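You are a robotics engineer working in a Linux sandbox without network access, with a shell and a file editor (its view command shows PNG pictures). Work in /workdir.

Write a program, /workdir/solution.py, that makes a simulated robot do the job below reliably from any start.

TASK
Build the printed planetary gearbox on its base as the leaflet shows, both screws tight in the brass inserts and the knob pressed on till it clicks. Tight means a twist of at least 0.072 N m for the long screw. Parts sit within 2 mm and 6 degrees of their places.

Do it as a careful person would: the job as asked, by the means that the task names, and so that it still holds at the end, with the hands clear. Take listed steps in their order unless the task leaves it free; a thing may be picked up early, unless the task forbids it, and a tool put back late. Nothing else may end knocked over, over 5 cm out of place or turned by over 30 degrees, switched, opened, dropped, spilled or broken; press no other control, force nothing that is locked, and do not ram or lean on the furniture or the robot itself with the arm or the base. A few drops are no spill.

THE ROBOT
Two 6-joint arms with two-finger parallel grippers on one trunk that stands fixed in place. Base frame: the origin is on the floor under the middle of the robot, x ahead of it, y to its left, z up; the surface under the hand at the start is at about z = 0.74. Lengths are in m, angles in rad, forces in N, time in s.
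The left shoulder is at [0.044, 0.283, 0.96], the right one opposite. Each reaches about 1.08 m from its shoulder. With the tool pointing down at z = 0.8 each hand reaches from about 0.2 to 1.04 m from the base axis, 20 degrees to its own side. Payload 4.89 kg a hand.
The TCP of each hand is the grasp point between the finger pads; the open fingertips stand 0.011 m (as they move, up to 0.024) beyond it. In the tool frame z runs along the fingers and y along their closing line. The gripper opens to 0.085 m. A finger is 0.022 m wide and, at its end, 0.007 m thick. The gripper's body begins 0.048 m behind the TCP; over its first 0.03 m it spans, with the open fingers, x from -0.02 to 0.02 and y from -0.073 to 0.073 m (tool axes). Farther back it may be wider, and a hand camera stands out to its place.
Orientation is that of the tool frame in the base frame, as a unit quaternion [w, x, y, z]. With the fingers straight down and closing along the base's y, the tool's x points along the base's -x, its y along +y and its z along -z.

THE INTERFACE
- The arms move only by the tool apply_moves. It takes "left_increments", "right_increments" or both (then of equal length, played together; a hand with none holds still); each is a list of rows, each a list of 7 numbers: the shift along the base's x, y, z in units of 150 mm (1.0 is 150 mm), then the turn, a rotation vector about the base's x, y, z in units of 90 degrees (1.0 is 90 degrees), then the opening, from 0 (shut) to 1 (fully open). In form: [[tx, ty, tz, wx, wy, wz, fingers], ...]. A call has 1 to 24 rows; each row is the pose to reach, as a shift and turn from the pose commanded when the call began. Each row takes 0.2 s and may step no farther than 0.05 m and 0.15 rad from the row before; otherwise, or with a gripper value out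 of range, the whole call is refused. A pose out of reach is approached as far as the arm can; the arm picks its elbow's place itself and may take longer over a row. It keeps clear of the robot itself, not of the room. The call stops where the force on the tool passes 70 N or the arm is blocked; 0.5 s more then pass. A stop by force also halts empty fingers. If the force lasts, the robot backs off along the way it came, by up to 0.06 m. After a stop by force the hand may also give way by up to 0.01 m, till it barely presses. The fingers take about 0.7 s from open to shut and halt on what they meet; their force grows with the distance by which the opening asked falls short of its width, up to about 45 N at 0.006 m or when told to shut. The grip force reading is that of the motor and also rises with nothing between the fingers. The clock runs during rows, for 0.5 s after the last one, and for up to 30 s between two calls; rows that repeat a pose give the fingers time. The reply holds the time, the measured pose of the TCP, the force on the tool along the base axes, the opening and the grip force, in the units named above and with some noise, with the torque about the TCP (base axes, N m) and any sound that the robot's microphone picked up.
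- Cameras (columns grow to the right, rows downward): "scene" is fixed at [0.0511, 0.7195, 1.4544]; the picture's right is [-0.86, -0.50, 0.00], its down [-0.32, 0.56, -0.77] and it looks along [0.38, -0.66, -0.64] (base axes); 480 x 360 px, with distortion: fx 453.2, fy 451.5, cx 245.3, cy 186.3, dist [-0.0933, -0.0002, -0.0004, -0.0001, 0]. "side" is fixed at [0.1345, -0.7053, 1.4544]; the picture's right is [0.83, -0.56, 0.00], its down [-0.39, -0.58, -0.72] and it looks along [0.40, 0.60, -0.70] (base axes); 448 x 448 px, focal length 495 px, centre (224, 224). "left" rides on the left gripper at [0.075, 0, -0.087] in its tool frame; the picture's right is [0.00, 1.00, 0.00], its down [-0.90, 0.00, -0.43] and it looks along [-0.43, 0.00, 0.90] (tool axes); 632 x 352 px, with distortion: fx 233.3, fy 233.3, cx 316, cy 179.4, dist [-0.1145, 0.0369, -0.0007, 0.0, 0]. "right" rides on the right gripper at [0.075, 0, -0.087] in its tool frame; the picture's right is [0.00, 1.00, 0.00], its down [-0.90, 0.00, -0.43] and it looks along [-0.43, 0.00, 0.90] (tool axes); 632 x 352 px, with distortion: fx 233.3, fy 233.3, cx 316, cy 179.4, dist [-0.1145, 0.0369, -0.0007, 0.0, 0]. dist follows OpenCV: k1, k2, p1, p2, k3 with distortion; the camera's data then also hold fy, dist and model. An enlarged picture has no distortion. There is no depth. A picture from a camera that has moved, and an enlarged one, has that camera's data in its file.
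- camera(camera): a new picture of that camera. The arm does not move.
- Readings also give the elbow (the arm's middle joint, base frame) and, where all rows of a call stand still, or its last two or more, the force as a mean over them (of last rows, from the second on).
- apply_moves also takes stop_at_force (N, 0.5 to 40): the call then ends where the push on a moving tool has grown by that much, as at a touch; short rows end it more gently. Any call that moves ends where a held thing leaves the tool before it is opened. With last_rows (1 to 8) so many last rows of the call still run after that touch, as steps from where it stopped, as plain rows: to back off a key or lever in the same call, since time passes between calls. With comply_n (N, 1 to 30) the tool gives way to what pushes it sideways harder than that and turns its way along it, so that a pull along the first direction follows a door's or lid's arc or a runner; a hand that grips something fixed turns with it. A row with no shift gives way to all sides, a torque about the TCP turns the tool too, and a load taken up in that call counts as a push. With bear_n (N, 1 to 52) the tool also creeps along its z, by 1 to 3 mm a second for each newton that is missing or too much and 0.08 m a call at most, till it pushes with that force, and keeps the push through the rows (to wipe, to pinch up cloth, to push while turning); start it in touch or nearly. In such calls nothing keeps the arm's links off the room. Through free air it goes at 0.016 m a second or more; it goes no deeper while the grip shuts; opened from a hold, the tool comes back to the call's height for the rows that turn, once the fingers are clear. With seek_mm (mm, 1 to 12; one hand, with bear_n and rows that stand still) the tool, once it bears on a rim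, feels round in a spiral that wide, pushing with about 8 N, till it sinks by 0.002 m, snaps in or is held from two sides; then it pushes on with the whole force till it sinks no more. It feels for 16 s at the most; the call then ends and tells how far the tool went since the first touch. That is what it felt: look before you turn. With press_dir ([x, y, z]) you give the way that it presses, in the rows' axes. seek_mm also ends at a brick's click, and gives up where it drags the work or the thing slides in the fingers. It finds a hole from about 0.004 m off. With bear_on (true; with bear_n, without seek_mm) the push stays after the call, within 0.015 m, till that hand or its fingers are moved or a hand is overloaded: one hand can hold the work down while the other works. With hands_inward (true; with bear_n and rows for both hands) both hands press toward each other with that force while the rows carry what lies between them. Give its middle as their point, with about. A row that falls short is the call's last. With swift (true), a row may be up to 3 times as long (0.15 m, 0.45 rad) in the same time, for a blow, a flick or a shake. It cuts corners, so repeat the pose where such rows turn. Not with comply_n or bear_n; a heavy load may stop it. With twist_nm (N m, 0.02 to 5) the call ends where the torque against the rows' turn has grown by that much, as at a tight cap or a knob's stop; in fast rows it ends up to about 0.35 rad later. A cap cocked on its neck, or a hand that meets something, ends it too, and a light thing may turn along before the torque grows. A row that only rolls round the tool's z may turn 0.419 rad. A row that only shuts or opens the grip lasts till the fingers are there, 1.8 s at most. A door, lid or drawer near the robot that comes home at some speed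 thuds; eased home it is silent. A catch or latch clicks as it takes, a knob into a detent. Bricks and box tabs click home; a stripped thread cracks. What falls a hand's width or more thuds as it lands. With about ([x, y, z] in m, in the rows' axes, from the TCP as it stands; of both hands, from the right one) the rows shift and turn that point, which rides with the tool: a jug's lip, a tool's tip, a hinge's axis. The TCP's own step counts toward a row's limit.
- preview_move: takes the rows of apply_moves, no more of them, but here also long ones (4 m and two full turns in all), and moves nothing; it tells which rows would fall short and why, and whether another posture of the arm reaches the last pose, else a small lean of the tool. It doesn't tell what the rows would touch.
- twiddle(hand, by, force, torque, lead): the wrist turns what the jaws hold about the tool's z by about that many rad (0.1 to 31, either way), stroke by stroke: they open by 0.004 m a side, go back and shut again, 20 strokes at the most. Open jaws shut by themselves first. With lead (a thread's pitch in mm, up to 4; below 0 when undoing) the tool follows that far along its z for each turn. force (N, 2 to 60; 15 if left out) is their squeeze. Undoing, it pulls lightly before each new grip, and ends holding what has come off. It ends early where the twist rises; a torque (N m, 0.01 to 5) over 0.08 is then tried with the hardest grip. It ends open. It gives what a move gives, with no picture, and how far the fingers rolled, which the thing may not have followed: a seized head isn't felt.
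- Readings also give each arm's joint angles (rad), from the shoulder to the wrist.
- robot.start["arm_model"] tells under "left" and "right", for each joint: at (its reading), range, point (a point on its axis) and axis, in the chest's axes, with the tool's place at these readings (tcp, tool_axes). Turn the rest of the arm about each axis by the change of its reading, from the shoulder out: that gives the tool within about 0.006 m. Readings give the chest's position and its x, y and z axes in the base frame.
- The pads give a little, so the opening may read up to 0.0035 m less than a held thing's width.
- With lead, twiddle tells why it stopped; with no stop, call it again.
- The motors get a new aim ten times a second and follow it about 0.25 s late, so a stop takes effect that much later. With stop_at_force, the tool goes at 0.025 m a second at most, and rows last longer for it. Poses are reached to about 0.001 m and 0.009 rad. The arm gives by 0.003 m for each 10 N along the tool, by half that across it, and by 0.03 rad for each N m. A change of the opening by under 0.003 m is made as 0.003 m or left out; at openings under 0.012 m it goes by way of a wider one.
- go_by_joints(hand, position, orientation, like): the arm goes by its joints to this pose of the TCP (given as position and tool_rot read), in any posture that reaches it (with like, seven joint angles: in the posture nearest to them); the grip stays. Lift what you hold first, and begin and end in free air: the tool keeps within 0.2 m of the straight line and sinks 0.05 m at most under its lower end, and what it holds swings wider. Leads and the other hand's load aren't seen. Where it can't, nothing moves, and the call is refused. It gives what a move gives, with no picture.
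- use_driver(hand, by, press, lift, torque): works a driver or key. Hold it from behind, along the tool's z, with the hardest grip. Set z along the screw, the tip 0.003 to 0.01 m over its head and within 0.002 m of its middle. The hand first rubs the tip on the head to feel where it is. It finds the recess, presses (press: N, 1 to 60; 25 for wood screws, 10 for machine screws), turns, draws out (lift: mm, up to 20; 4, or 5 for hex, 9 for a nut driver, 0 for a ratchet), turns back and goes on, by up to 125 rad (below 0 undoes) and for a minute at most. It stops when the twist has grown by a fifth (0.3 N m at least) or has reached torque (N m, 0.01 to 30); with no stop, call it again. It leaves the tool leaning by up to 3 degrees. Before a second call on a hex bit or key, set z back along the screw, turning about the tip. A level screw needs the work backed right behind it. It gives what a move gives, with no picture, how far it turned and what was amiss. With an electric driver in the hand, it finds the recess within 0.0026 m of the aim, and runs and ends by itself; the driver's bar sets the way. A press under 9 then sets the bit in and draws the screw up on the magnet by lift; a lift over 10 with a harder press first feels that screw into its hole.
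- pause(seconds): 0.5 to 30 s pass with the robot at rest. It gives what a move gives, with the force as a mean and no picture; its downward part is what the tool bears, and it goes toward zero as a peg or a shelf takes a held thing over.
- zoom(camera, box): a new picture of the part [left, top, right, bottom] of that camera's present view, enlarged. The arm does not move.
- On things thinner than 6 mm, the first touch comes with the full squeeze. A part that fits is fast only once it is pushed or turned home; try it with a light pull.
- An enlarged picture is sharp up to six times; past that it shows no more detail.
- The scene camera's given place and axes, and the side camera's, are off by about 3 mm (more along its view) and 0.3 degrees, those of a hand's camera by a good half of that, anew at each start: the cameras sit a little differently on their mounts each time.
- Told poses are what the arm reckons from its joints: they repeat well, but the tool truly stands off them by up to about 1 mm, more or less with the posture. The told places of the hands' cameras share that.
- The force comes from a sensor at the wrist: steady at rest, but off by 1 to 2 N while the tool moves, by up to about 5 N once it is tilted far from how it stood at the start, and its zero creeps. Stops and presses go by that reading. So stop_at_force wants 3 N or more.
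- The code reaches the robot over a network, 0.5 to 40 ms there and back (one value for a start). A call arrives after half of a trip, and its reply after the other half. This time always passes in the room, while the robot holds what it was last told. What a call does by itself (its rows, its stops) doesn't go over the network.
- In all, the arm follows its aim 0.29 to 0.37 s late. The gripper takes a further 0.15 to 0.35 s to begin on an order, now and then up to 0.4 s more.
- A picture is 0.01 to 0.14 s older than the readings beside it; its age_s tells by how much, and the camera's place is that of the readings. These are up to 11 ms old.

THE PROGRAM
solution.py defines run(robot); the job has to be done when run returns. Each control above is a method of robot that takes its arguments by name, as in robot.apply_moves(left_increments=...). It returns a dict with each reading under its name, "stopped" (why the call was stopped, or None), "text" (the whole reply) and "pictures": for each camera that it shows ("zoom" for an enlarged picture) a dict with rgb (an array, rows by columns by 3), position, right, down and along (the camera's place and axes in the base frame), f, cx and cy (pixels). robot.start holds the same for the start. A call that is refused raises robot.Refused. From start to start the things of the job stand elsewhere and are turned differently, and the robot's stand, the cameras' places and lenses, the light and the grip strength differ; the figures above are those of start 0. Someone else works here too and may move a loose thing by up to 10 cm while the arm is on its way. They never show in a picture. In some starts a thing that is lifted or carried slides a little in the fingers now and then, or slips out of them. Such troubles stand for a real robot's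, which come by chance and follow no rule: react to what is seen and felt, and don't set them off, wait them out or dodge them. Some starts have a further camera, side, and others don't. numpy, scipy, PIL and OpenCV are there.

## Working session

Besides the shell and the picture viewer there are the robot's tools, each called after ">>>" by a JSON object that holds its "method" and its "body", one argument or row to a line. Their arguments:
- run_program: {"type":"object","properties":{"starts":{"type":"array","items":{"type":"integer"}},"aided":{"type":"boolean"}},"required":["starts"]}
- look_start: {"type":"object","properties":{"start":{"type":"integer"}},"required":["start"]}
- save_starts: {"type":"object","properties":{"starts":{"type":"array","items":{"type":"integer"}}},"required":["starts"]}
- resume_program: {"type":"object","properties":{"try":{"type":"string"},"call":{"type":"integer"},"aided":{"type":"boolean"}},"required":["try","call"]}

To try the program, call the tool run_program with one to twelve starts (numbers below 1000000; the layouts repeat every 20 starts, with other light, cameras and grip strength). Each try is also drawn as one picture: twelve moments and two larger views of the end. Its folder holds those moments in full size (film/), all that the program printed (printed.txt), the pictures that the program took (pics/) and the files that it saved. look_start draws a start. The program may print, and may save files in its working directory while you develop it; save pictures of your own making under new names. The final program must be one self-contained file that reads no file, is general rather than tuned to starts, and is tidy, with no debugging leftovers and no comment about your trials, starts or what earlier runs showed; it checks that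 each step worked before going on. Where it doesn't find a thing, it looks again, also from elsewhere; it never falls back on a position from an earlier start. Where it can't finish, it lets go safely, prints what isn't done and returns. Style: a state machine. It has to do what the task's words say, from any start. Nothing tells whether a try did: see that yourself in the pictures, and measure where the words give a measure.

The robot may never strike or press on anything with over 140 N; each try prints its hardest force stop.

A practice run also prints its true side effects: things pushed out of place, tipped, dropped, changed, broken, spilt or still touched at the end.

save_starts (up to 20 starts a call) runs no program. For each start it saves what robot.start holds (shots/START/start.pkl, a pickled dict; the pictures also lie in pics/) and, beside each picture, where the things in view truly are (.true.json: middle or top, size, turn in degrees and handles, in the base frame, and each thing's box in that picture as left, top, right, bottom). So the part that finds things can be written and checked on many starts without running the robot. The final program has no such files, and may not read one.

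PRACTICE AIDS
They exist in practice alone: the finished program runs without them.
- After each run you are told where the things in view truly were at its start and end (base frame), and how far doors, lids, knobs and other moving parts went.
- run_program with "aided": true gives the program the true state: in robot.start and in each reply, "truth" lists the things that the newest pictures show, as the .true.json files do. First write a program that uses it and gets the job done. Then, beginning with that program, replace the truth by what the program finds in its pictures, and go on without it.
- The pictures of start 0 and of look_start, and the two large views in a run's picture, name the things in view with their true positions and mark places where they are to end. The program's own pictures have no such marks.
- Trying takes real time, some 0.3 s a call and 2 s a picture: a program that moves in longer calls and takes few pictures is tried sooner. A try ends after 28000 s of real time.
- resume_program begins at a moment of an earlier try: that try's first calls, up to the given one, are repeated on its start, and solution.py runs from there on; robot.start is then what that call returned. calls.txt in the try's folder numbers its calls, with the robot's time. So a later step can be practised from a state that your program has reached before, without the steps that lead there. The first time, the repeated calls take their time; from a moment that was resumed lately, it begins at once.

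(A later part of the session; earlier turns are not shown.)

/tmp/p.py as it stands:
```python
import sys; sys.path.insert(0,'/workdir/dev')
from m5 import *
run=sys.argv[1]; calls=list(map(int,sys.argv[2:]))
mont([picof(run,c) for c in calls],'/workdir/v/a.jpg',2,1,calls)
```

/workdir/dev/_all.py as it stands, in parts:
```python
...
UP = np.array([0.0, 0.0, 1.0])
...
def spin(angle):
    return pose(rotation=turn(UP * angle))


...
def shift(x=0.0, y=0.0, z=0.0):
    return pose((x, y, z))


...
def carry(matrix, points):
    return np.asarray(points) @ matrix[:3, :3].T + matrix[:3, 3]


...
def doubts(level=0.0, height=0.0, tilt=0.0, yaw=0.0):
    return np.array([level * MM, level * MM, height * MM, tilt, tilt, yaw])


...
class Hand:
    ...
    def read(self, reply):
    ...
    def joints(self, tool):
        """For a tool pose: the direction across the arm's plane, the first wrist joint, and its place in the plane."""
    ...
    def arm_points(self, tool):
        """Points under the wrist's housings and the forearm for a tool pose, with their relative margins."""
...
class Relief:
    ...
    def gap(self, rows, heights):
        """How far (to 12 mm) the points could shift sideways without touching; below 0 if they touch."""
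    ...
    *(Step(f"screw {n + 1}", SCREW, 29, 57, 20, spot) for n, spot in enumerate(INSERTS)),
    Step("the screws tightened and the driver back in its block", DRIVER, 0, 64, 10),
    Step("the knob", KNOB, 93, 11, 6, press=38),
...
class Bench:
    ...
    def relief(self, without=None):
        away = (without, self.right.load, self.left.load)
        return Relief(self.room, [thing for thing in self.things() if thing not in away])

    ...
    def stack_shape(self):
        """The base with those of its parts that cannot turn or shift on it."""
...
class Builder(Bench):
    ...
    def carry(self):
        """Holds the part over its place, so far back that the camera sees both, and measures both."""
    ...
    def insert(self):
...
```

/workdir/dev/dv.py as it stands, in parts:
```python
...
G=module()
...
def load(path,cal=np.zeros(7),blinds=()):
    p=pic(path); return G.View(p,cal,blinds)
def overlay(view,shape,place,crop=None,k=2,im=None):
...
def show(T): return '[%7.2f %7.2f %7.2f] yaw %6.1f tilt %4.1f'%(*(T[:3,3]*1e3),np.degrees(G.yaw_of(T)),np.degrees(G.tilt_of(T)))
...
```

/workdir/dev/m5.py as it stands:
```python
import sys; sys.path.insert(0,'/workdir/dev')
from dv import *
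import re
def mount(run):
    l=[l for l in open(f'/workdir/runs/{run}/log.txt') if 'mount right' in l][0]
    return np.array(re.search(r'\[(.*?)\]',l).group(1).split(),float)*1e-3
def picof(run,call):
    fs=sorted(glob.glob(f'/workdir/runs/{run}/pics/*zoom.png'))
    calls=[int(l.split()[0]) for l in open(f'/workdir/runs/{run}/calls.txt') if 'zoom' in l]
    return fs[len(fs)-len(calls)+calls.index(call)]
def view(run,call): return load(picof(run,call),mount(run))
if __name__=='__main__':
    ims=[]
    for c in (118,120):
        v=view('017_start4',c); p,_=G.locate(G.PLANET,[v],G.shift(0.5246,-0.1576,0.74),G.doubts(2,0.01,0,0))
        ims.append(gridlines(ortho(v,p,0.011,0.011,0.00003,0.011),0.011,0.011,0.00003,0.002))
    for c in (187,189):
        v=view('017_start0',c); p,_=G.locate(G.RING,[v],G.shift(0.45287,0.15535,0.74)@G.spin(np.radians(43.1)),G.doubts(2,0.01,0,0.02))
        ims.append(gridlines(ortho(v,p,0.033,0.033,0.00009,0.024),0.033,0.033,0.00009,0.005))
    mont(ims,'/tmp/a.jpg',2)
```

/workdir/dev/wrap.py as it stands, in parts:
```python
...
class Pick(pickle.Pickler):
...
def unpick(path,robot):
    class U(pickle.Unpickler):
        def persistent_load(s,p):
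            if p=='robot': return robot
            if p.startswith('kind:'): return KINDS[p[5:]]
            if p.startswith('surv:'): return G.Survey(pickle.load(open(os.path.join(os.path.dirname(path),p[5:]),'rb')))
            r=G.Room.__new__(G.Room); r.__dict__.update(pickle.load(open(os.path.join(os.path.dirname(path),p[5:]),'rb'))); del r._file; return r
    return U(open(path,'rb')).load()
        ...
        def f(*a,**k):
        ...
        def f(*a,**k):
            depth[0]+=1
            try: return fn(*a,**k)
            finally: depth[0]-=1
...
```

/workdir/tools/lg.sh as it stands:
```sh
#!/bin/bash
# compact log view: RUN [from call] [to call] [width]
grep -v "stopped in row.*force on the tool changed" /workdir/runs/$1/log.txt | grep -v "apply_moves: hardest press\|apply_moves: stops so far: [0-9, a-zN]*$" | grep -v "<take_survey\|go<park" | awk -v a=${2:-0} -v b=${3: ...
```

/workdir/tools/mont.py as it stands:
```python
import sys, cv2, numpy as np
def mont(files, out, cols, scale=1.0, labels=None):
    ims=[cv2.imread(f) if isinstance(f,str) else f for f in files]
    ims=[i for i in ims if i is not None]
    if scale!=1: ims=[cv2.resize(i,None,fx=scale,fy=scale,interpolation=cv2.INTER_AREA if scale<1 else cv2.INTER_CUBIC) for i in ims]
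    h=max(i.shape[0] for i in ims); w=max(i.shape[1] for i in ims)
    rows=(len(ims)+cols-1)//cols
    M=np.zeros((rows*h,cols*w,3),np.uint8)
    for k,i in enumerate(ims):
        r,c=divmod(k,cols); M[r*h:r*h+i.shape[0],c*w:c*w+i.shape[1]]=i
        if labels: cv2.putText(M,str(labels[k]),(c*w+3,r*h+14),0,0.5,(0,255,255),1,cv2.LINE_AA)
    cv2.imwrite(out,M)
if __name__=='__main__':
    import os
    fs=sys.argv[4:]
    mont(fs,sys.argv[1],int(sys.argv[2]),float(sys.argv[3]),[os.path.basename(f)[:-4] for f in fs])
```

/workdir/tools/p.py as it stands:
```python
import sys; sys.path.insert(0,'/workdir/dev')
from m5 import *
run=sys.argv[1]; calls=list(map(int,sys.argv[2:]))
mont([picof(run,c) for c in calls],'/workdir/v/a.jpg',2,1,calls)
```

View /workdir/runs/023_start75/film.png

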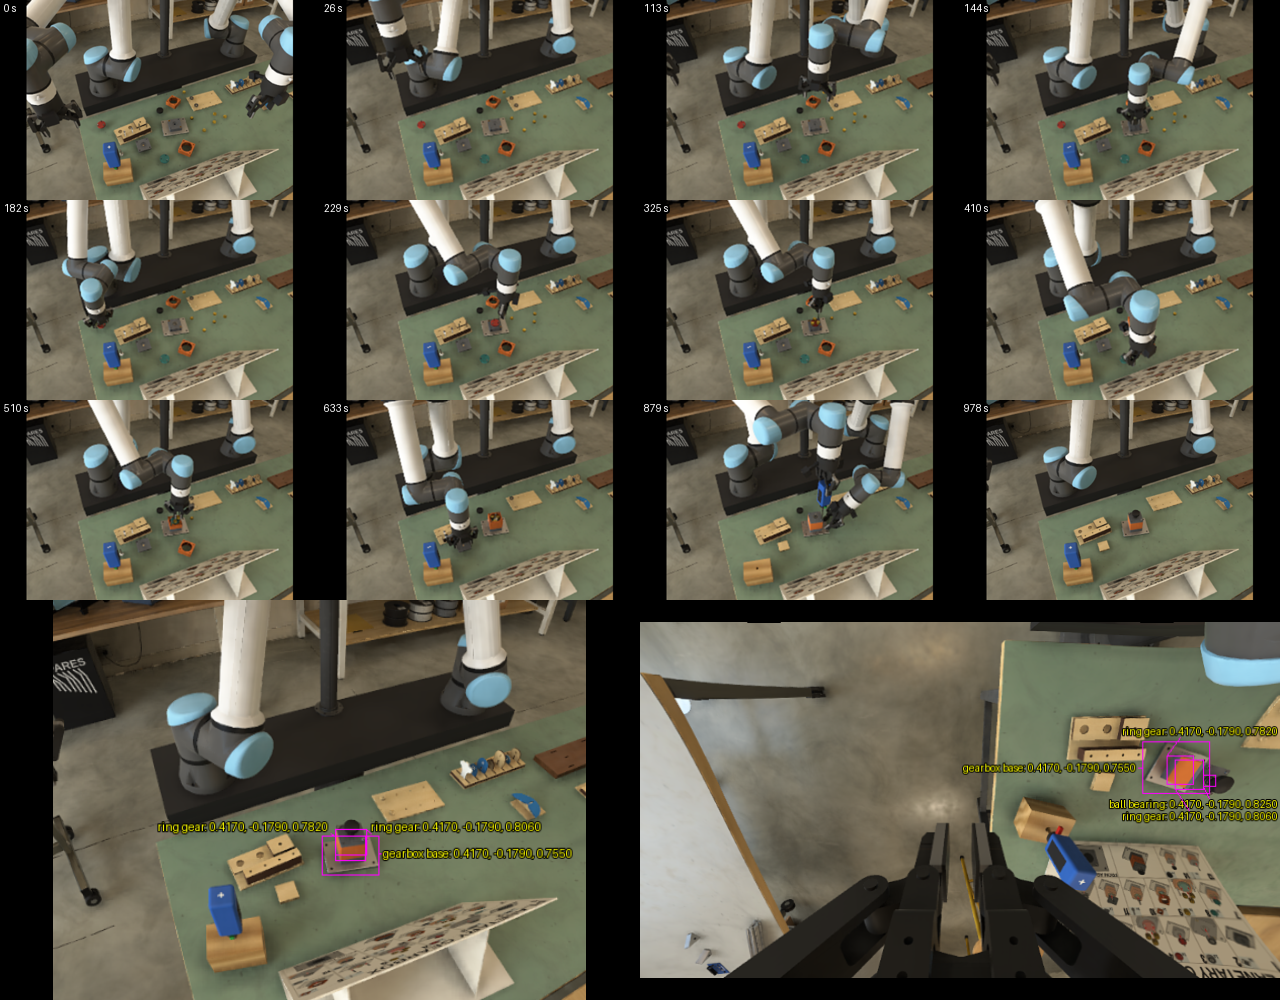

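```bash
cd /workdir && for r in 69 70 72 73 75 76 77 78 79; do echo "--- $r"; grep -E "^== (drive|carry|recover|steady) \[the screws|use_driver|broke" runs/023_start$r/log.txt | sed 's/the screws tightened and the driver back in its block/DRV/; s/  */ /g' | cut -c1-150 | head -14; done; grep -n "use_driver" runs/023_start69/calls.txt runs/023_start77/calls.txt | cut -c1-220
```

```text
--- 69
== carry [DRV] call 518 t=957 real 2420 cpu 128
== steady [DRV] call 518 t=957 real 2420 cpu 128
== drive [DRV] call 525 t=976 real 2515 cpu 129
DRV: the controller broke the call off; the robot may have moved
== recover [DRV] call 533 t=986 real 3226 cpu 130
== carry [DRV] call 538 t=1022 real 3384 cpu 130
== steady [DRV] call 538 t=1022 real 3384 cpu 130
== drive [DRV] call 545 t=1041 real 3464 cpu 130
 #555 use_driver: heard: click | turned: 0.0 | stopped: the twist has grown
== carry [DRV] call 556 t=1076 real 3918 cpu 131
== drive [DRV] call 556 t=1076 real 3918 cpu 131
 #563 use_driver: heard: click | turned: 0.0 | stopped: the twist has grown
== carry [DRV] call 570 t=1124 real 4148 cpu 132
--- 70
== carry [DRV] call 529 t=1020 real 3452 cpu 98
== steady [DRV] call 529 t=1020 real 3452 cpu 98
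== drive [DRV] call 536 t=1039 real 3541 cpu 99
 #544 use_driver: heard: click | turned: 0.0 | stopped: the twist has grown
== carry [DRV] call 545 t=1073 real 4114 cpu 100
== drive [DRV] call 545 t=1073 real 4114 cpu 100
 #553 use_driver: heard: click | turned: 0.0 | stopped: the twist has grown
== carry [DRV] call 558 t=1123 real 4426 cpu 101
--- 72
== carry [DRV] call 491 t=899 real 2182 cpu 92
== steady [DRV] call 491 t=899 real 2182 cpu 92
== drive [DRV] call 498 t=920 real 2275 cpu 92
 #506 use_driver: heard: click | turned: 0.0 | stopped: the twist has grown
== carry [DRV] call 507 t=956 real 2850 cpu 94
== drive [DRV] call 507 t=956 real 2850 cpu 94
 #515 use_driver: heard: click | turned: 0.0 | stopped: the twist has grown
== carry [DRV] call 520 t=1003 real 3229 cpu 95
--- 73
== carry [DRV] call 474 t=859 real 2012 cpu 90
== steady [DRV] call 474 t=859 real 2012 cpu 90
== drive [DRV] call 481 t=878 real 2131 cpu 90
DRV: the controller broke the call off; the robot may have moved
== recover [DRV] call 488 t=888 real 2843 cpu 91
== carry [DRV] call 493 t=922 real 3015 cpu 92
== steady [DRV] call 493 t=922 real 3015 cpu 92
== drive [DRV] call 500 t=941 real 3120 cpu 92
 #509 use_driver: heard: click | turned: 0.0 | stopped: the twist has grown
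== carry [DRV] call 510 t=977 real 3692 cpu 93
== drive [DRV] call 510 t=977 real 3692 cpu 93
 #517 use_driver: heard: click | turned: 0.0 | stopped: the twist has grown
== carry [DRV] call 524 t=1027 real 4027 cpu 94
--- 75
== carry [DRV] call 453 t=798 real 1888 cpu 86
== steady [DRV] call 453 t=798 real 1888 cpu 86
== drive [DRV] call 460 t=818 real 1974 cpu 87
 #468 use_driver: heard: click | turned: 0.0 | stopped: the twist has grown
== carry [DRV] call 469 t=851 real 2594 cpu 88
== drive [DRV] call 469 t=851 real 2594 cpu 88
 #477 use_driver: heard: click | turned: 0.0 | stopped: the twist has grown
== carry [DRV] call 482 t=896 real 2992 cpu 89
--- 76
== carry [DRV] call 462 t=860 real 2603 cpu 96
== steady [DRV] call 462 t=860 real 2603 cpu 96
== drive [DRV] call 469 t=881 real 2728 cpu 97
 #479 use_driver: hardest press of base, trunk or arm so far: 42 N | stopped: the held thing left the tool; the commanded pose is now the measured one
== recover [DRV] call 482 t=903 real 3364 cpu 99
== carry [DRV] call 488 t=920 real 3533 cpu 99
== steady [DRV] call 488 t=920 real 3533 cpu 99
== drive [DRV] call 495 t=939 real 3611 cpu 100
 #509 use_driver: hardest press of base, trunk or arm so far: 42 N | turned: 0.0 | stopped: the bit has left its recess
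== recover [DRV] call 510 t=985 real 4284 cpu 101
== carry [DRV] call 516 t=1002 real 4426 cpu 101
== steady [DRV] call 516 t=1002 real 4426 cpu 101
== drive [DRV] call 523 t=1022 real 4501 cpu 102
 #532 use_driver: heard: click | hardest press of base, trunk or arm so far: 42 N | turned: 0.0 | stopped: the twist has grown
--- 77
== carry [DRV] call 450 t=824 real 1862 cpu 89
== steady [DRV] call 450 t=824 real 1862 cpu 89
== drive [DRV] call 457 t=844 real 1965 cpu 90
DRV: the controller broke the call off; the robot may have moved
== recover [DRV] call 466 t=857 real 2704 cpu 91
== recover [DRV] call 469 t=891 real 2768 cpu 91
== recover [DRV] call 471 t=894 real 2793 cpu 91
== recover [DRV] call 473 t=897 real 2818 cpu 91
== recover [DRV] call 475 t=900 real 2842 cpu 91
== recover [DRV] call 477 t=903 real 2868 cpu 91
== recover [DRV] call 479 t=906 real 2894 cpu 92
== recover [DRV] call 481 t=908 real 2920 cpu 92
--- 78
== carry [DRV] call 459 t=821 real 1829 cpu 98
== steady [DRV] call 459 t=821 real 1829 cpu 98
== drive [DRV] call 466 t=841 real 1908 cpu 98
 #475 use_driver: heard: click | turned: 0.0 | stopped: the twist has grown
== carry [DRV] call 476 t=876 real 2494 cpu 100
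== drive [DRV] call 476 t=876 real 2494 cpu 100
 #485 use_driver: heard: click | turned: 0.0 | stopped: the twist has grown
== carry [DRV] call 492 t=926 real 2846 cpu 101
--- 79
== recover [DRV] call 484 t=886 real 1773 cpu 135
== recover [DRV] call 564 t=1302 real 2715 cpu 631
== carry [DRV] call 623 t=1580 real 3304 cpu 879
== steady [DRV] call 623 t=1580 real 3304 cpu 879
== drive [DRV] call 630 t=1600 real 3417 cpu 880
DRV: the controller broke the call off; the robot may have moved
== recover [DRV] call 641 t=1616 real 4171 cpu 881
== carry [DRV] call 647 t=1667 real 4212 cpu 882
== steady [DRV] call 647 t=1667 real 4212 cpu 882
== drive [DRV] call 654 t=1686 real 4251 cpu 882
== recover [DRV] call 658 t=1692 real 4293 cpu 883
== carry [DRV] call 664 t=1710 real 4356 cpu 883
== steady [DRV] call 664 t=1710 real 4356 cpu 883
== drive [DRV] call 671 t=1728 real 4391 cpu 884
runs/023_start69/calls.txt:555:555 1074.0 s use_driver
runs/023_start69/calls.txt:563:563 1104.0 s use_driver
```

```bash
cd /workdir && for r in 69 70 72 73 75 76 78 79; do echo -n "$r: "; grep -B1 "use_driver" runs/023_start$r/calls.txt | grep -v "^--" | awk '{ if ($4=="use_driver") printf "%.1f ", $2-p; p=$2}'; echo; done; tools/lg.sh 023_start77 450 472 200
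```

```text
69: 22.4 23.4 
70: 22.9 26.6 
72: 24.7 23.6 
73: 22.7 26.3 
75: 22.3 22.0 
76: 1.2 24.6 20.2 24.6 
78: 23.6 23.6 
79: 22.8 27.6 
 grasp #450 [561.25 -349.29 815.16] yaw 114.3 tilt 0.6 share 0.67 in tool 0.26 -0.21 0.21 
== carry [DRV] call 450 t=824
== steady [DRV] call 450 t=824
 measure_stack #454 [414.62 -53.56 740.00] yaw 11.9 tilt 0.0 share 0.69 moved -0.09 -0.05 -0.00
 go<steady #455 l [406.20 -15.90 778.80] yaw -78.6 tilt 34.5 err -0.5 0.0 0.1 F -0.2 -0.4 1.4 w 73.9 
 go<steady #456 l [406.80 -16.00 768.00] yaw -78.4 tilt 34.5 err 0.1 -0.1 4.3 F -0.1 0.2 2.4 w 73.9 STOP
 bear<steady #457 l [406.60 -14.50 769.20] yaw -78.5 tilt 34.7 err -0.1 1.4 1.2 F -1.9 0.9 18.5 w 68.9 
== drive [DRV] call 457 t=844
 grasp #461 [385.94 -36.19 859.26] yaw -90.4 tilt 0.5 share 0.60 in tool -0.19 -0.24 -0.30 
 measure_stack #462 [414.63 -53.76 740.00] yaw 11.2 tilt 0.0 share 0.49 moved 0.01 -0.20 -0.00
 drive #463 [388.85 -35.96 769.00] yaw -153.8 tilt 0.0 share 0.51 moved 0.68 0.11 -0.00
 #464 apply_moves: stopped in row 9 (left hand): the held thing left the tool; the commanded pose is now the measured one
 go<drive #466 r [388.60 -36.30 1036.40] yaw 89.7 tilt 0.9 err 0.0 0.1 -0.0 F 0.2 0.5 -2.9 w 42.0 
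DRV: the controller broke the call off; the robot may have moved
== recover [DRV] call 466 t=857
 go<rise #467 r [384.80 -38.20 1023.90] yaw 90.2 tilt 1.9 err -3.8 -1.8 -12.5 F 0.1 0.1 -2.6 w 42.0 
DRV: the hand did not get to its place
== recover [DRV] call 469 t=891
 go<rise #470 r [556.00 -351.20 1030.10] yaw -64.8 tilt 2.0 err -3.5 -2.1 -12.8 F 0.0 1.4 -2.9 w 42.0 
DRV: the hand did not get to its place
== recover [DRV] call 471 t=894
 go<rise #472 r [556.10 -351.20 1030.10] yaw -64.8 tilt 2.0 err -3.4 -2.1 -12.8 F -0.1 1.5 -2.9 w 42.0 
DRV: the hand did not get to its place
```

```bash
cd /workdir && tools/lg.sh 023_start76 462 590 185 | grep -v "settle<"
```

```text
 grasp #462 [454.57 -529.42 815.44] yaw 106.8 tilt 1.1 share 0.60 in tool 1.05 0.31 -0.04 
== carry [DRV] call 462 t=860
== steady [DRV] call 462 t=860
 measure_stack #466 [500.93 -16.26 740.00] yaw 50.8 tilt 0.0 share 0.54 moved 1.07 -1.46 0.00
 go<steady #467 l [470.90 8.00 778.20] yaw -38.9 tilt 34.2 err -0.2 -0.0 -0.5 F -0.5 -0.4 0.5 w 73.9 
 go<steady #468 l [471.00 7.90 768.70] yaw -38.7 tilt 34.2 err -0.1 -0.1 5.0 F -0.3 -0.4 1.1 w 73.9 STOP
 bear<steady #469 l [471.80 7.00 766.60] yaw -38.9 tilt 34.8 err 0.7 -1.0 -2.1 F -2.1 0.5 18.0 w 80.0 
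== drive [DRV] call 469 t=881
 grasp #473 [469.75 -16.10 858.36] yaw 89.2 tilt 0.8 share 0.33 in tool 0.62 0.09 0.61 
 measure_stack #474 [499.33 -15.95 740.00] yaw 49.3 tilt 0.0 share 0.44 moved -1.60 0.31 -0.00
 drive #475 [467.92 -19.80 769.00] yaw -108.2 tilt 0.0 share 0.58 moved 0.31 -1.46 -0.00
 go<drive #476 r [466.90 -17.90 1037.40] yaw 91.5 tilt 0.6 err -1.1 0.6 0.2 F 0.6 -0.3 -3.1 w 42.3 
 #479 use_driver: hardest press of base, trunk or arm so far: 42 N | stopped: the held thing left the tool; the commanded pose is now the measured one | turned: 0.0
 #481 pause: hardest press of base, trunk or arm so far: 42 N
 go<rise #482 r [470.10 -18.10 1066.40] yaw 91.5 tilt 0.6 err 0.1 0.1 -0.3 F 0.3 0.0 -3.5 w 42.3 
DRV: the driver did not run the screw tight
== recover [DRV] call 482 t=903
 go<rise #483 r [470.10 -18.10 1066.40] yaw 91.5 tilt 0.6 err 0.1 0.1 -0.3 F 0.5 0.1 -3.7 w 42.3 
 go<stop_steadying #486 l [444.30 29.70 864.80] yaw -38.9 tilt 34.5 err -0.9 1.2 -1.1 F -0.3 -0.2 0.2 w 74.5 
== carry [DRV] call 488 t=920
== steady [DRV] call 488 t=920
 measure_stack #492 [501.46 -16.66 740.00] yaw 48.0 tilt 0.0 share 0.43 moved 2.13 -0.71 0.00
 go<steady #493 l [472.80 8.80 778.70] yaw -42.1 tilt 34.2 err -0.1 -0.3 0.0 F -0.5 -0.3 0.4 w 74.5 
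 go<steady #494 l [472.90 8.70 768.70] yaw -42.0 tilt 34.1 err 0.0 -0.4 5.0 F -0.4 -0.2 1.0 w 74.5 STOP
 bear<steady #495 l [473.70 8.40 767.30] yaw -42.1 tilt 34.8 err 0.8 -0.7 -1.4 F -2.0 0.4 18.7 w 78.0 
== drive [DRV] call 495 t=939
 grasp #499 [466.52 -20.15 859.42] yaw 90.6 tilt 0.9 share 0.60 in tool 1.18 0.34 -0.02 
 measure_stack #500 [499.63 -16.11 740.00] yaw 45.9 tilt 0.0 share 0.39 moved -1.83 0.55 -0.00
 drive #501 [467.66 -16.90 768.99] yaw -111.6 tilt 0.0 share 0.30 moved -0.16 -0.29 -0.01
 #503 pause: hardest press of base, trunk or arm so far: 42 N
 go<drive #504 r [468.00 -14.70 1037.00] yaw 88.9 tilt 0.7 err -0.2 0.1 0.4 F 0.5 -0.2 -3.3 w 42.0 
 #506 pause: hardest press of base, trunk or arm so far: 42 N
 #509 use_driver: hardest press of base, trunk or arm so far: 42 N | turned: 0.0 | stopped: the bit has left its recess
 go<rise #510 r [467.30 -19.10 1058.90] yaw 88.9 tilt 2.2 err -0.3 -0.1 0.8 F 0.5 0.2 -3.3 w 42.0 
DRV: the driver did not run the screw tight
== recover [DRV] call 510 t=985
 go<rise #511 r [467.30 -19.10 1058.90] yaw 88.9 tilt 2.2 err -0.3 -0.1 0.8 F 0.7 0.3 -3.6 w 42.0 
 go<stop_steadying #514 l [447.60 31.60 865.20] yaw -42.2 tilt 34.3 err -0.7 0.3 -1.4 F -0.6 -0.2 0.3 w 73.9 
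== carry [DRV] call 516 t=1002
== steady [DRV] call 516 t=1002
 measure_stack #520 [500.66 -16.18 740.00] yaw 46.3 tilt 0.0 share 0.41 moved 1.03 -0.07 -0.00
 go<steady #521 l [472.80 10.30 779.00] yaw -43.4 tilt 34.4 err -0.1 -0.1 0.3 F -0.4 -0.4 0.4 w 73.9 
 go<steady #522 l [472.80 10.00 768.90] yaw -43.4 tilt 34.4 err -0.1 -0.4 5.2 F -0.7 -0.7 1.4 w 73.9 STOP
 bear<steady #523 l [472.20 10.10 769.00] yaw -43.3 tilt 35.2 err -0.7 -0.3 0.1 F -2.6 0.7 20.7 w 72.8 
== drive [DRV] call 523 t=1022
 grasp #527 [468.81 -15.72 859.52] yaw 90.3 tilt 0.4 share 0.45 in tool 0.27 0.26 0.14 
 measure_stack #528 [499.57 -16.21 740.00] yaw 44.6 tilt 0.0 share 0.38 moved -1.10 -0.03 0.00
 drive #529 [467.90 -15.93 769.00] yaw -112.9 tilt 0.0 share 0.26 moved 0.16 0.07 0.00
 go<drive #530 r [466.00 -15.90 1037.30] yaw 90.2 tilt 0.8 err -2.0 -0.8 0.5 F 0.4 -0.2 -3.5 w 42.0 
 #532 use_driver: heard: click | turned: 0.0 | stopped: the twist has grown
 go<rise #533 r [473.50 -19.10 1055.60] yaw 91.6 tilt 2.1 err -0.2 -0.1 1.1 F 0.3 -0.1 -3.6 w 42.0 
== carry [DRV] call 533 t=1058
== drive [DRV] call 533 t=1058
 grasp #536 [529.73 -20.91 860.92] yaw 90.1 tilt 1.1 share 0.54 in tool 1.18 0.34 -0.83 MOVED
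 measure_stack #537 [499.64 -16.23 740.00] yaw 44.5 tilt 0.0 share 0.39 moved 0.07 -0.02 -0.00
 drive #538 [533.45 -16.48 769.00] yaw -113.0 tilt 0.0 share 0.22 moved 1.99 0.01 0.00
 go<drive #539 r [532.50 -14.00 1036.70] yaw 90.0 tilt 1.2 err 0.7 0.7 0.9 F 0.1 -0.1 -3.3 w 42.0 
 #541 use_driver: heard: click | turned: 0.0 | stopped: the twist has grown
 go<rise #542 r [526.30 -18.90 1054.70] yaw 91.4 tilt 4.2 err -0.3 0.0 0.7 F -0.0 -0.0 -3.6 w 42.0 
 go<stop_steadying #545 l [447.60 33.10 865.20] yaw -43.1 tilt 34.5 err 0.5 -0.8 -2.8 F -0.6 -0.0 -0.1 w 74.5 
== carry [DRV] call 547 t=1108
 grasp #550 [454.01 -498.00 850.41] yaw 92.8 tilt 0.2 share 0.67 in tool 0.10 -0.04 0.04 
 measure_block #551 [453.98 -530.01 740.00] yaw 92.5 tilt 0.0 share 0.61 moved -0.18 -0.25 0.00
== insert [DRV] call 551 t=1109
 go<insert #552 r [453.90 -528.10 1051.90] yaw 92.5 tilt 1.5 err -0.3 0.0 0.3 F 0.5 -0.2 -3.5 w 42.0 
 go<insert #553 r [454.10 -528.40 1009.60] yaw 92.5 tilt 1.5 err -0.1 -0.3 0.7 F 0.2 -0.1 -3.1 w 42.0 
 go<insert #556 r [453.50 -528.00 943.80] yaw 92.5 tilt 1.4 err -0.3 0.0 6.9 F 0.6 -0.2 -2.9 w 42.0 STOP
 wiggle<insert #557 r [453.60 -527.60 943.80] yaw 92.4 tilt 1.3 err -0.2 0.4 1.0 F 0.5 -0.9 -0.8 w 42.0 
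 go<insert #558 r [453.60 -527.70 943.80] yaw 92.4 tilt 1.4 err -0.2 0.3 6.9 F 0.2 -0.6 -2.1 w 42.0 STOP
 wiggle<insert #559 r [453.10 -527.60 943.80] yaw 92.5 tilt 1.3 err -0.7 0.4 1.0 F 0.2 -0.6 -0.4 w 42.0 
 go<insert #560 r [453.20 -527.70 943.80] yaw 92.5 tilt 1.5 err -0.6 0.3 6.9 F 0.6 -0.6 -2.1 w 42.0 STOP
 wiggle<insert #561 r [454.70 -528.40 943.60] yaw 92.1 tilt 1.5 err 0.9 -0.4 0.8 F 0.2 0.2 0.0 w 42.0 
 go<insert #562 r [454.60 -528.40 943.60] yaw 92.1 tilt 1.5 err 0.8 -0.4 6.7 F 0.2 -0.2 -2.4 w 42.0 STOP
 wiggle<insert #563 r [454.40 -527.90 943.60] yaw 92.1 tilt 1.3 err 0.6 0.1 1.0 F 0.1 -0.9 -0.6 w 42.0 
 go<insert #564 r [454.30 -528.00 943.60] yaw 92.1 tilt 1.3 err 0.5 0.0 6.7 F 0.4 -0.8 -2.9 w 42.0 STOP
DRV: it does not go in
== recover [DRV] call 564 t=1152
 go<rise #565 r [454.40 -528.00 1010.30] yaw 92.1 tilt 1.4 err 0.6 0.0 -0.6 F 0.1 -0.5 -3.5 w 42.0 
== carry [DRV] call 565 t=1157
 grasp #568 [453.05 -497.85 849.56] yaw 92.3 tilt 0.1 share 0.70 in tool 0.04 0.21 0.29 
 measure_block #569 [454.02 -529.77 740.00] yaw 92.5 tilt 0.0 share 0.62 moved 0.04 0.23 0.00
== insert [DRV] call 569 t=1159
 go<insert #570 r [454.90 -528.00 1051.80] yaw 92.1 tilt 1.5 err 0.4 -0.1 0.1 F 0.6 -0.4 -3.5 w 42.0 
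 go<insert #571 r [454.70 -528.20 1008.60] yaw 92.1 tilt 1.4 err 0.2 -0.3 -0.5 F 0.5 -0.3 -3.2 w 42.0 
 go<insert #575 r [453.90 -528.00 943.60] yaw 92.1 tilt 1.4 err -0.1 -0.6 6.5 F 0.5 -0.5 -1.6 w 42.0 STOP
 wiggle<insert #576 r [453.90 -527.50 943.60] yaw 92.1 tilt 1.2 err -0.1 -0.1 1.0 F 0.7 -0.1 -0.4 w 42.0 
 go<insert #577 r [453.80 -527.70 943.60] yaw 92.1 tilt 1.3 err -0.2 -0.3 6.5 F 0.3 -0.2 -2.1 w 42.0 STOP
 wiggle<insert #578 r [453.70 -527.10 943.60] yaw 92.1 tilt 1.3 err -0.3 0.3 1.0 F 0.8 -0.6 0.0 w 42.0 
 go<insert #579 r [453.80 -527.30 943.60] yaw 92.1 tilt 1.3 err -0.2 0.1 6.5 F 0.4 -0.8 -2.0 w 42.0 STOP
 wiggle<insert #580 r [454.40 -527.10 943.50] yaw 92.1 tilt 1.1 err 0.4 0.3 0.9 F 1.1 -1.5 -0.3 w 42.0 
 go<insert #581 r [454.30 -527.30 943.60] yaw 92.1 tilt 1.3 err 0.3 0.1 6.5 F 0.7 -1.2 -2.3 w 42.0 STOP
 wiggle<insert #582 r [454.10 -527.30 943.60] yaw 92.1 tilt 1.2 err 0.1 0.1 1.0 F 0.5 -0.6 0.0 w 42.0 
 go<insert #583 r [454.10 -527.40 943.60] yaw 92.1 tilt 1.3 err 0.1 -0.0 6.5 F 0.6 -0.4 -2.4 w 42.0 STOP
DRV: it does not go in
stopped as asked
END index 18 calls 583 mem 278 
```

```bash
cd /workdir && for r in runs/023_start*; do echo $r $(grep -m1 -n "hardest press" $r/log.txt | cut -c1-220); done; grep -h "leant\|blocked" runs/023_start*/log.txt | cut -c1-200 | head; n=$(grep -m1 -n "hardest press" runs/023_start76/log.txt | cut -d: -f1); sed -n "$((n-8)),$((n+4))p" runs/023_start76/log.txt | sed 's/  */ /g' | cut -c1-170;  tools/lg.sh 023_start69 66 84 200
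```

```text
runs/023_start69 667: #601 apply_moves: the right forearm leant on something, up to 69 N | hardest press of base, trunk or arm so far: 68 N | stops so far: 1 | stopped in row 8 (right hand): the arm was blocked (forearm on something
runs/023_start70
runs/023_start72
runs/023_start73
runs/023_start74
runs/023_start75
runs/023_start76 77: #74 apply_moves: the right forearm leant on something, up to 36 N | hardest press of base, trunk or arm so far: 35 N
runs/023_start77
runs/023_start78
runs/023_start79
      #601 apply_moves: the right forearm leant on something, up to 69 N | hardest press of base, trunk or arm so far: 68 N | stops so far: 1 | stopped in row 8 (right hand): the arm was blocked (fore
      #609 apply_moves: the right forearm leant on something, up to 44 N | hardest press of base, trunk or arm so far: 68 N | stops so far: 1
      #610 apply_moves: the right forearm leant on something, up to 51 N | hardest press of base, trunk or arm so far: 68 N | stops so far: 1
      #611 apply_moves: the right forearm leant on something, up to 39 N | hardest press of base, trunk or arm so far: 68 N | stops so far: 1
      #74 apply_moves: the right forearm leant on something, up to 36 N | hardest press of base, trunk or arm so far: 35 N
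      #75 apply_moves: the right forearm leant on something, up to 43 N | hardest press of base, trunk or arm so far: 42 N
      #76 apply_moves: the right forearm leant on something, up to 24 N | hardest press of base, trunk or arm so far: 42 N
 go<rise #65 l [ 499.20 -15.40 855.70] yaw -15.4 tilt 0.4 err 0.1 -0.2 -0.1 F 0.2 -0.2 -0.1 w 12.8 
 check #66 [ 499.03 -15.94 766.14] yaw -0.2 tilt 0.1 share 1.00 moved -0.07 0.18 0.14
== choose [the output carrier] call 66 t=161 real 399 cpu 64
 go<park #68 l [ 350.20 679.30 1149.70] yaw 0.2 tilt 0.2 err 0.2 -0.7 -0.3 F -0.1 -0.1 -0.0 w 12.8 
 plan right [ 550.48 -433.13 778.00] yaw 11.5 tilt 7.2 part [ 548.26 -433.58 740.00] yaw 11.5 tilt 0.0
== pick [the output carrier] call 68 t=168 real 407 cpu 65
 measure_part #72 [ 547.89 -434.19 740.44] yaw 11.5 tilt 0.1 share 0.87 moved -0.37 -0.61 0.44
 go<pick #73 r [ 557.00 -432.30 801.80] yaw 11.4 tilt 7.0 err 0.0 0.0 -0.2 F 1.2 0.1 -0.5 w 52.5 
 #74 apply_moves: the right forearm leant on something, up to 36 N | hardest press of base, trunk or arm so far: 35 N
 go<pick #74 r [ 556.30 -432.50 781.20] yaw 11.3 tilt 6.7 err 2.3 0.4 3.3 F 0.7 0.1 -0.0 w 52.5 
 #75 apply_moves: the right forearm leant on something, up to 43 N | hardest press of base, trunk or arm so far: 42 N
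 set_fingers<pick #75 r [ 556.10 -433.40 781.50] yaw 11.2 tilt 6.9 err -0.2 -0.9 0.3 F 0.7 0.6 2.2 w 40.0 
 #76 apply_moves: the right forearm leant on something, up to 24 N | hardest press of base, trunk or arm so far: 42 N
 go<press #66 l [384.20 -131.40 825.60] yaw -15.1 tilt 0.2 err -0.3 0.2 -1.9 F -0.2 0.0 -0.0 w 12.0 
== check [the bearing in the base] call 66 t=162
 go<rise #67 l [384.30 -131.30 855.50] yaw -15.1 tilt 0.2 err 0.1 0.1 -0.1 F -0.2 -0.0 -0.0 w 12.0 
 check #68 [384.65 -131.67 766.27] yaw 0.1 tilt 0.2 share 1.00 moved 0.10 -0.05 0.27
== choose [the output carrier] call 68 t=164
 plan right [274.98 -454.99 776.59] yaw -44.0 tilt 14.3 part [268.96 -449.18 740.00] yaw 61.0 tilt 0.0
== pick [the output carrier] call 70 t=172
the output carrier: the hand did not get to its place
== recover [the output carrier] call 71 t=176
 set_fingers<back_off #72 r [262.50 -512.30 878.40] yaw -44.2 tilt 0.3 err 0.1 -0.1 0.2 F 0.3 0.2 -0.2 w 52.3 
 go<back_off #73 r [262.70 -512.80 918.10] yaw -44.2 tilt 0.3 err 0.4 -0.5 -0.1 F 0.2 0.4 -0.9 w 52.3 
== choose [the output carrier] call 73 t=180
 plan right [269.58 -449.17 778.57] yaw 1.0 tilt 14.3 part [268.96 -449.18 740.00] yaw 61.0 tilt 0.0
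== pick [the output carrier] call 73 t=180
 measure_part #77 [269.25 -449.75 739.92] yaw 60.7 tilt 0.2 share 0.72 moved 0.29 -0.57 -0.08
 go<pick #78 r [275.80 -449.90 802.30] yaw 1.3 tilt 14.3 err -0.1 -0.3 0.3 F 0.7 -0.0 -0.8 w 52.3 
 go<pick #79 r [269.90 -450.20 778.80] yaw 1.3 tilt 14.1 err 0.0 -0.5 0.3 F 0.3 0.3 -0.6 w 52.3 
 set_fingers<pick #80 r [270.00 -450.10 778.90] yaw 1.0 tilt 14.3 err 0.1 -0.4 0.4 F 0.4 0.3 -0.1 w 40.1 
 go<rise #81 r [270.00 -449.70 818.40] yaw 1.0 tilt 14.3 err 0.1 -0.0 -0.1 F 0.4 0.3 -1.0 w 40.1 
 grasp #82 [269.58 -450.45 779.52] yaw 60.8 tilt 0.1 share 0.85 in tool -0.26 -0.66 -0.16 
== carry [the output carrier] call 82 t=195
```

```bash
cd /workdir && tools/lg.sh 023_start69 592 613 200 | grep -v settle; cat > /tmp/a.py <<'EOF'
import sys; sys.path.insert(0,'/workdir/dev')
from dv import *
import wrap as W, re
class R: pass
def st(run,call):
    fs=sorted(glob.glob(f'/workdir/runs/{run}/state*.pkl')); f=[f for f in fs if int(f[-8:-4])<=call][-1]
    return W.unpick(f,R())[1]
def axis(h,tool):
    across,wrist,out,up=h.joints(tool); UP=G.UP
    ahead,distance=np.cross(across,UP),np.hypot(out,up)
    cosine=(G.UPPER_ARM**2+distance**2-G.FOREARM**2)/(2*G.UPPER_ARM*distance)
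    slope=np.arctan2(up,out)+np.arccos(np.clip(cosine,-1,1))
    elbow=h.shoulder+G.UPPER_ARM*(np.cos(slope)*ahead+np.sin(slope)*UP)
    return across,wrist,wrist+h.side*0.13*across,elbow
if __name__=='__main__':
  for run,call,dz in (('023_start76',74,0.003),('023_start69',601,0),('023_start69',610,0),('022_start45',0,0)):
    if call==0: continue
    B=st(run,call); h=B.right; tool=G.shift(z=dz)@B.approach
    across,wrist,end,elbow=axis(h,tool)
    d=[t for t in B.loose if t.kind is G.DRIVER][0]
    print(run,'tool',show(tool@G.DOWN),'driver',show(d.place)); print(' wrist',wrist,'end',end,'elbow',elbow,'shoulder',h.shoulder)
    top=G.carry(d.place,[(x,y,0.224) for x in np.linspace(-.021,.021,7) for y in np.linspace(-.021,.021,7)])
    for name,a,b in (('forearm',end,elbow),('w1',wrist,end)):
        t=np.clip((top-a)@(b-a)/((b-a)@(b-a)),0,1); D=np.linalg.norm(top-(a+t[:,None]*(b-a)),axis=1); k=D.argmin()
        print('  ',name,'dist %.3f at t=%.2f'%(D[k],t[k]),'offset',top[k]-(a+t[k]*(b-a)),'across',(top[k]-(a+t[k]*(b-a)))@across)
    rel=B.relief(B.part); print('   gap',rel.gap(h.arm_points(tool),rel.known))
EOF
python3 /tmp/a.py
```

```text
 <genexpr> #593 [367.24 -160.12 768.51] yaw -65.5 tilt 0.0 share 0.25 moved 0.03 -0.11 -0.49
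 <genexpr> #593 [367.59 -159.96 764.34] yaw -65.5 tilt 0.0 share 0.44 moved 0.38 0.05 -0.66
 <genexpr> #593 [404.44 -107.79 768.55] yaw -88.0 tilt 0.0 share 0.29 moved 0.32 0.38 -0.45
 <genexpr> #593 [404.57 -107.73 765.04] yaw -88.0 tilt 0.0 share 0.57 moved 0.45 0.44 0.04
== choose [the knob] call 593 t=1156
 plan right [495.51 -370.33 775.50] yaw -0.0 tilt 7.2 part [499.61 -370.33 740.00] yaw 0.0 tilt 0.0
== pick [the knob] call 593 t=1156
 measure_part #597 [499.62 -370.55 739.85] yaw 0.0 tilt 0.4 share 0.73 moved 0.00 -0.21 -0.15
 go<pick #598 r [496.70 -371.10 790.80] yaw 0.2 tilt 7.3 err -0.9 -0.6 -0.1 F 0.3 0.8 -1.5 w 42.0 
 #601 apply_moves: the right forearm leant on something, up to 69 N | | stopped in row 8 (right hand): the arm was blocked (forearm on something outside); the commanded pose is now the measured one
 go<pick #601 r [503.40 -372.20 793.50] yaw 0.1 tilt 6.2 err 7.2 -1.7 18.1 F -0.1 1.0 -1.3 w 42.0 STOP
the knob: the fingers met something
== recover [the knob] call 601 t=1170
 set_fingers<back_off #602 r [503.70 -372.30 793.30] yaw 0.1 tilt 6.3 err 0.3 -0.1 -0.2 F 0.1 0.7 -2.0 w 42.0 
 go<back_off #603 r [507.50 -371.70 833.70] yaw 0.1 tilt 6.3 err -0.2 0.1 0.4 F -0.3 1.0 -1.8 w 42.0 
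== choose [the knob] call 603 t=1173
 plan right [496.17 -368.44 775.36] yaw -30.0 tilt 7.2 part [499.72 -370.49 739.85] yaw 0.0 tilt 0.0
== pick [the knob] call 603 t=1173
 measure_part #607 [499.31 -370.82 739.89] yaw -0.0 tilt 0.7 share 0.64 moved -0.41 -0.33 0.03
 go<pick #608 r [497.50 -370.10 791.20] yaw -30.0 tilt 7.4 err -0.1 -0.5 0.3 F 0.5 0.9 -1.6 w 42.0 
 #609 apply_moves: the right forearm leant on something, up to 44 N | 
 go<pick #609 r [498.00 -368.60 778.80] yaw -30.0 tilt 6.9 err 2.1 0.0 3.4 F -0.6 0.8 -1.6 w 42.0 
 #610 apply_moves: the right forearm leant on something, up to 51 N | 
 set_fingers<pick #610 r [497.80 -368.60 779.40] yaw -30.0 tilt 6.7 err -0.2 0.0 0.6 F 0.3 0.4 0.7 w 33.1 
 #611 apply_moves: the right forearm leant on something, up to 39 N | 
 go<rise #611 r [496.20 -368.50 815.40] yaw -29.9 tilt 7.2 err -1.8 0.1 -3.4 F -0.1 0.8 -2.0 w 33.1 
 grasp #612 [497.55 -369.59 775.83] yaw 0.1 tilt 0.8 share 0.74 in tool 0.33 -0.43 0.09 
== carry [the knob] call 612 t=1186
023_start76 tool [ 550.48 -433.13  781.00] yaw   11.5 tilt  7.2 driver [ 454.16 -529.76  740.00] yaw   92.5 tilt  0.0
 wrist [ 0.4844 -0.4002  1.0322] end [ 0.4492 -0.5253  1.0322] elbow [ 0.2254 -0.4665  1.3487] shoulder [ 0.0602 -0.42    0.9599]
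   forearm dist 0.068 at t=0.00 offset [-0.0023  0.0023 -0.0682] across 0.0015475744076589204
   w1 dist 0.068 at t=0.87 offset [-0.0005  0.0002 -0.0682] across 7.284566987618432e-18
   gap 0.008
023_start69 tool [ 495.51 -370.33  775.50] yaw   -0.0 tilt  7.2 driver [ 386.28 -461.05  740.00] yaw   90.8 tilt  0.0
 wrist [ 0.4281 -0.3522  1.0279] end [ 0.4044 -0.48    1.0279] elbow [ 0.1996 -0.446   1.3605] shoulder [ 0.06   -0.4201  0.9599]
   forearm dist 0.064 at t=0.00 offset [ 0.0032 -0.0017 -0.0639] across -0.0011241989456499163
   w1 dist 0.064 at t=0.85 offset [-0.0006  0.0001 -0.0639] across -6.41460326594648e-18
   gap 0.012
023_start69 tool [ 496.17 -368.44  775.36] yaw  -30.0 tilt  7.2 driver [ 386.28 -461.05  740.00] yaw   90.8 tilt  0.0
 wrist [ 0.4253 -0.3624  1.0274] end [ 0.3976 -0.4895  1.0274] elbow [ 0.1963 -0.4497  1.3614] shoulder [ 0.06   -0.4201  0.9599]
   forearm dist 0.064 at t=0.00 offset [ 0.0029  0.0076 -0.0634] across 0.008044237349286795
   w1 dist 0.063 at t=0.66 offset [ 0.0001 -0.     -0.0634] across -2.3640900056746523e-18
   gap 0.012
```

```bash
cd /workdir && grep "measure_stack" runs/023_start76/log.txt | sed 's/  */ /g' | awk '{printf "%s %s/%s  ", $2,$(NF-9),$(NF-4)} END {print ""}'; grep "measure_stack" runs/023_start76/log.txt | sed 's/  */ /g' | tail -9; python3 tools/p.py 023_start76 448 466 474 500 527 528; ls runs/023_start76/*.jpg
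```

```text
#54 yaw/0.91  #80 yaw/0.88  #99 yaw/0.95  #124 yaw/0.95  #143 yaw/0.98  #163 yaw/0.92  #187 yaw/0.96  #206 yaw/0.86  #227 yaw/0.89  #249 yaw/0.81  #273 yaw/0.88  #293 yaw/0.84  #312 yaw/0.76  #327 yaw/0.71  #348 yaw/0.70  #374 yaw/0.39  #395 yaw/0.68  #420 yaw/0.59  #443 yaw/0.42  #466 yaw/0.54  #474 yaw/0.44  #492 yaw/0.43  #500 yaw/0.39  #520 yaw/0.41  #528 yaw/0.38  #537 yaw/0.39  
 measure_stack #420 [ 499.49 -16.18 740.00] yaw 50.8 tilt 0.0 share 0.59 moved 0.28 -0.20 0.00
 measure_stack #443 [ 499.86 -14.80 740.00] yaw 48.8 tilt 0.0 share 0.42 moved 0.37 1.38 0.00
 measure_stack #466 [ 500.93 -16.26 740.00] yaw 50.8 tilt 0.0 share 0.54 moved 1.07 -1.46 0.00
 measure_stack #474 [ 499.33 -15.95 740.00] yaw 49.3 tilt 0.0 share 0.44 moved -1.60 0.31 -0.00
 measure_stack #492 [ 501.46 -16.66 740.00] yaw 48.0 tilt 0.0 share 0.43 moved 2.13 -0.71 0.00
 measure_stack #500 [ 499.63 -16.11 740.00] yaw 45.9 tilt 0.0 share 0.39 moved -1.83 0.55 -0.00
 measure_stack #520 [ 500.66 -16.18 740.00] yaw 46.3 tilt 0.0 share 0.41 moved 1.03 -0.07 -0.00
 measure_stack #528 [ 499.57 -16.21 740.00] yaw 44.6 tilt 0.0 share 0.38 moved -1.10 -0.03 0.00
 measure_stack #537 [ 499.64 -16.23 740.00] yaw 44.5 tilt 0.0 share 0.39 moved 0.07 -0.02 -0.00
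runs/023_start76/fits0.jpg
runs/023_start76/fits1.jpg
runs/023_start76/fits2.jpg
runs/023_start76/fits3.jpg
runs/023_start76/fits4.jpg
runs/023_start76/fits5.jpgTraceback (most recent call last):
  File "/workdir/tools/p.py", line 4, in <module>
    mont([picof(run,c) for c in calls],'/workdir/v/a.jpg',2,1,calls)
          ~~~~~^^^^^^^
  File "/workdir/dev/m5.py", line 10, in picof
    return fs[len(fs)-len(calls)+calls.index(call)]
                                 ~~~~~~~~~~~^^^^^^
ValueError: 448 is not in list
```

```bash
cd /workdir && cat > /tmp/b.py <<'EOF'
exec(open('/tmp/a.py').read().split("if __name__")[0])
from m5 import picof
run='023_start76'; ims=[]; calls=(374,420,443,466,474,528)
for c in calls:
    B=st(run,c); h=B.left if c==466 else B.hand
    v=load(picof(run,c),h.mount)
    sh=B.stack_shape(); P=G.shift(0.4995,-0.0160,0.74)@G.spin(np.radians(51.8))
    f=G.fit(sh,[v],P,G.doubts(3,0,0,0.02)); print(c,show(f.place),f.share,f.count)
    ims.append(overlay(v,sh,f.place,k=1))
mont(ims,'v/a.jpg',2,1,calls)
EOF
python3 /tmp/b.py
```

```text
374 [ 499.85  -16.72  740.00] yaw   52.3 tilt  0.0 0.8369602648796052 234
420 [ 499.48  -16.18  740.00] yaw   50.9 tilt  0.0 0.5924433193455785 462
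443 [ 499.75  -14.92  740.00] yaw   52.6 tilt  0.0 0.4717597339497289 363
466 [ 500.81  -16.17  740.00] yaw   51.9 tilt  0.0 0.5734849409672221 369
474 [ 499.32  -15.92  740.00] yaw   51.8 tilt  0.0 0.5121817968546849 421
528 [ 499.58  -16.19  740.00] yaw   51.7 tilt  0.0 0.5542575913906022 397
```

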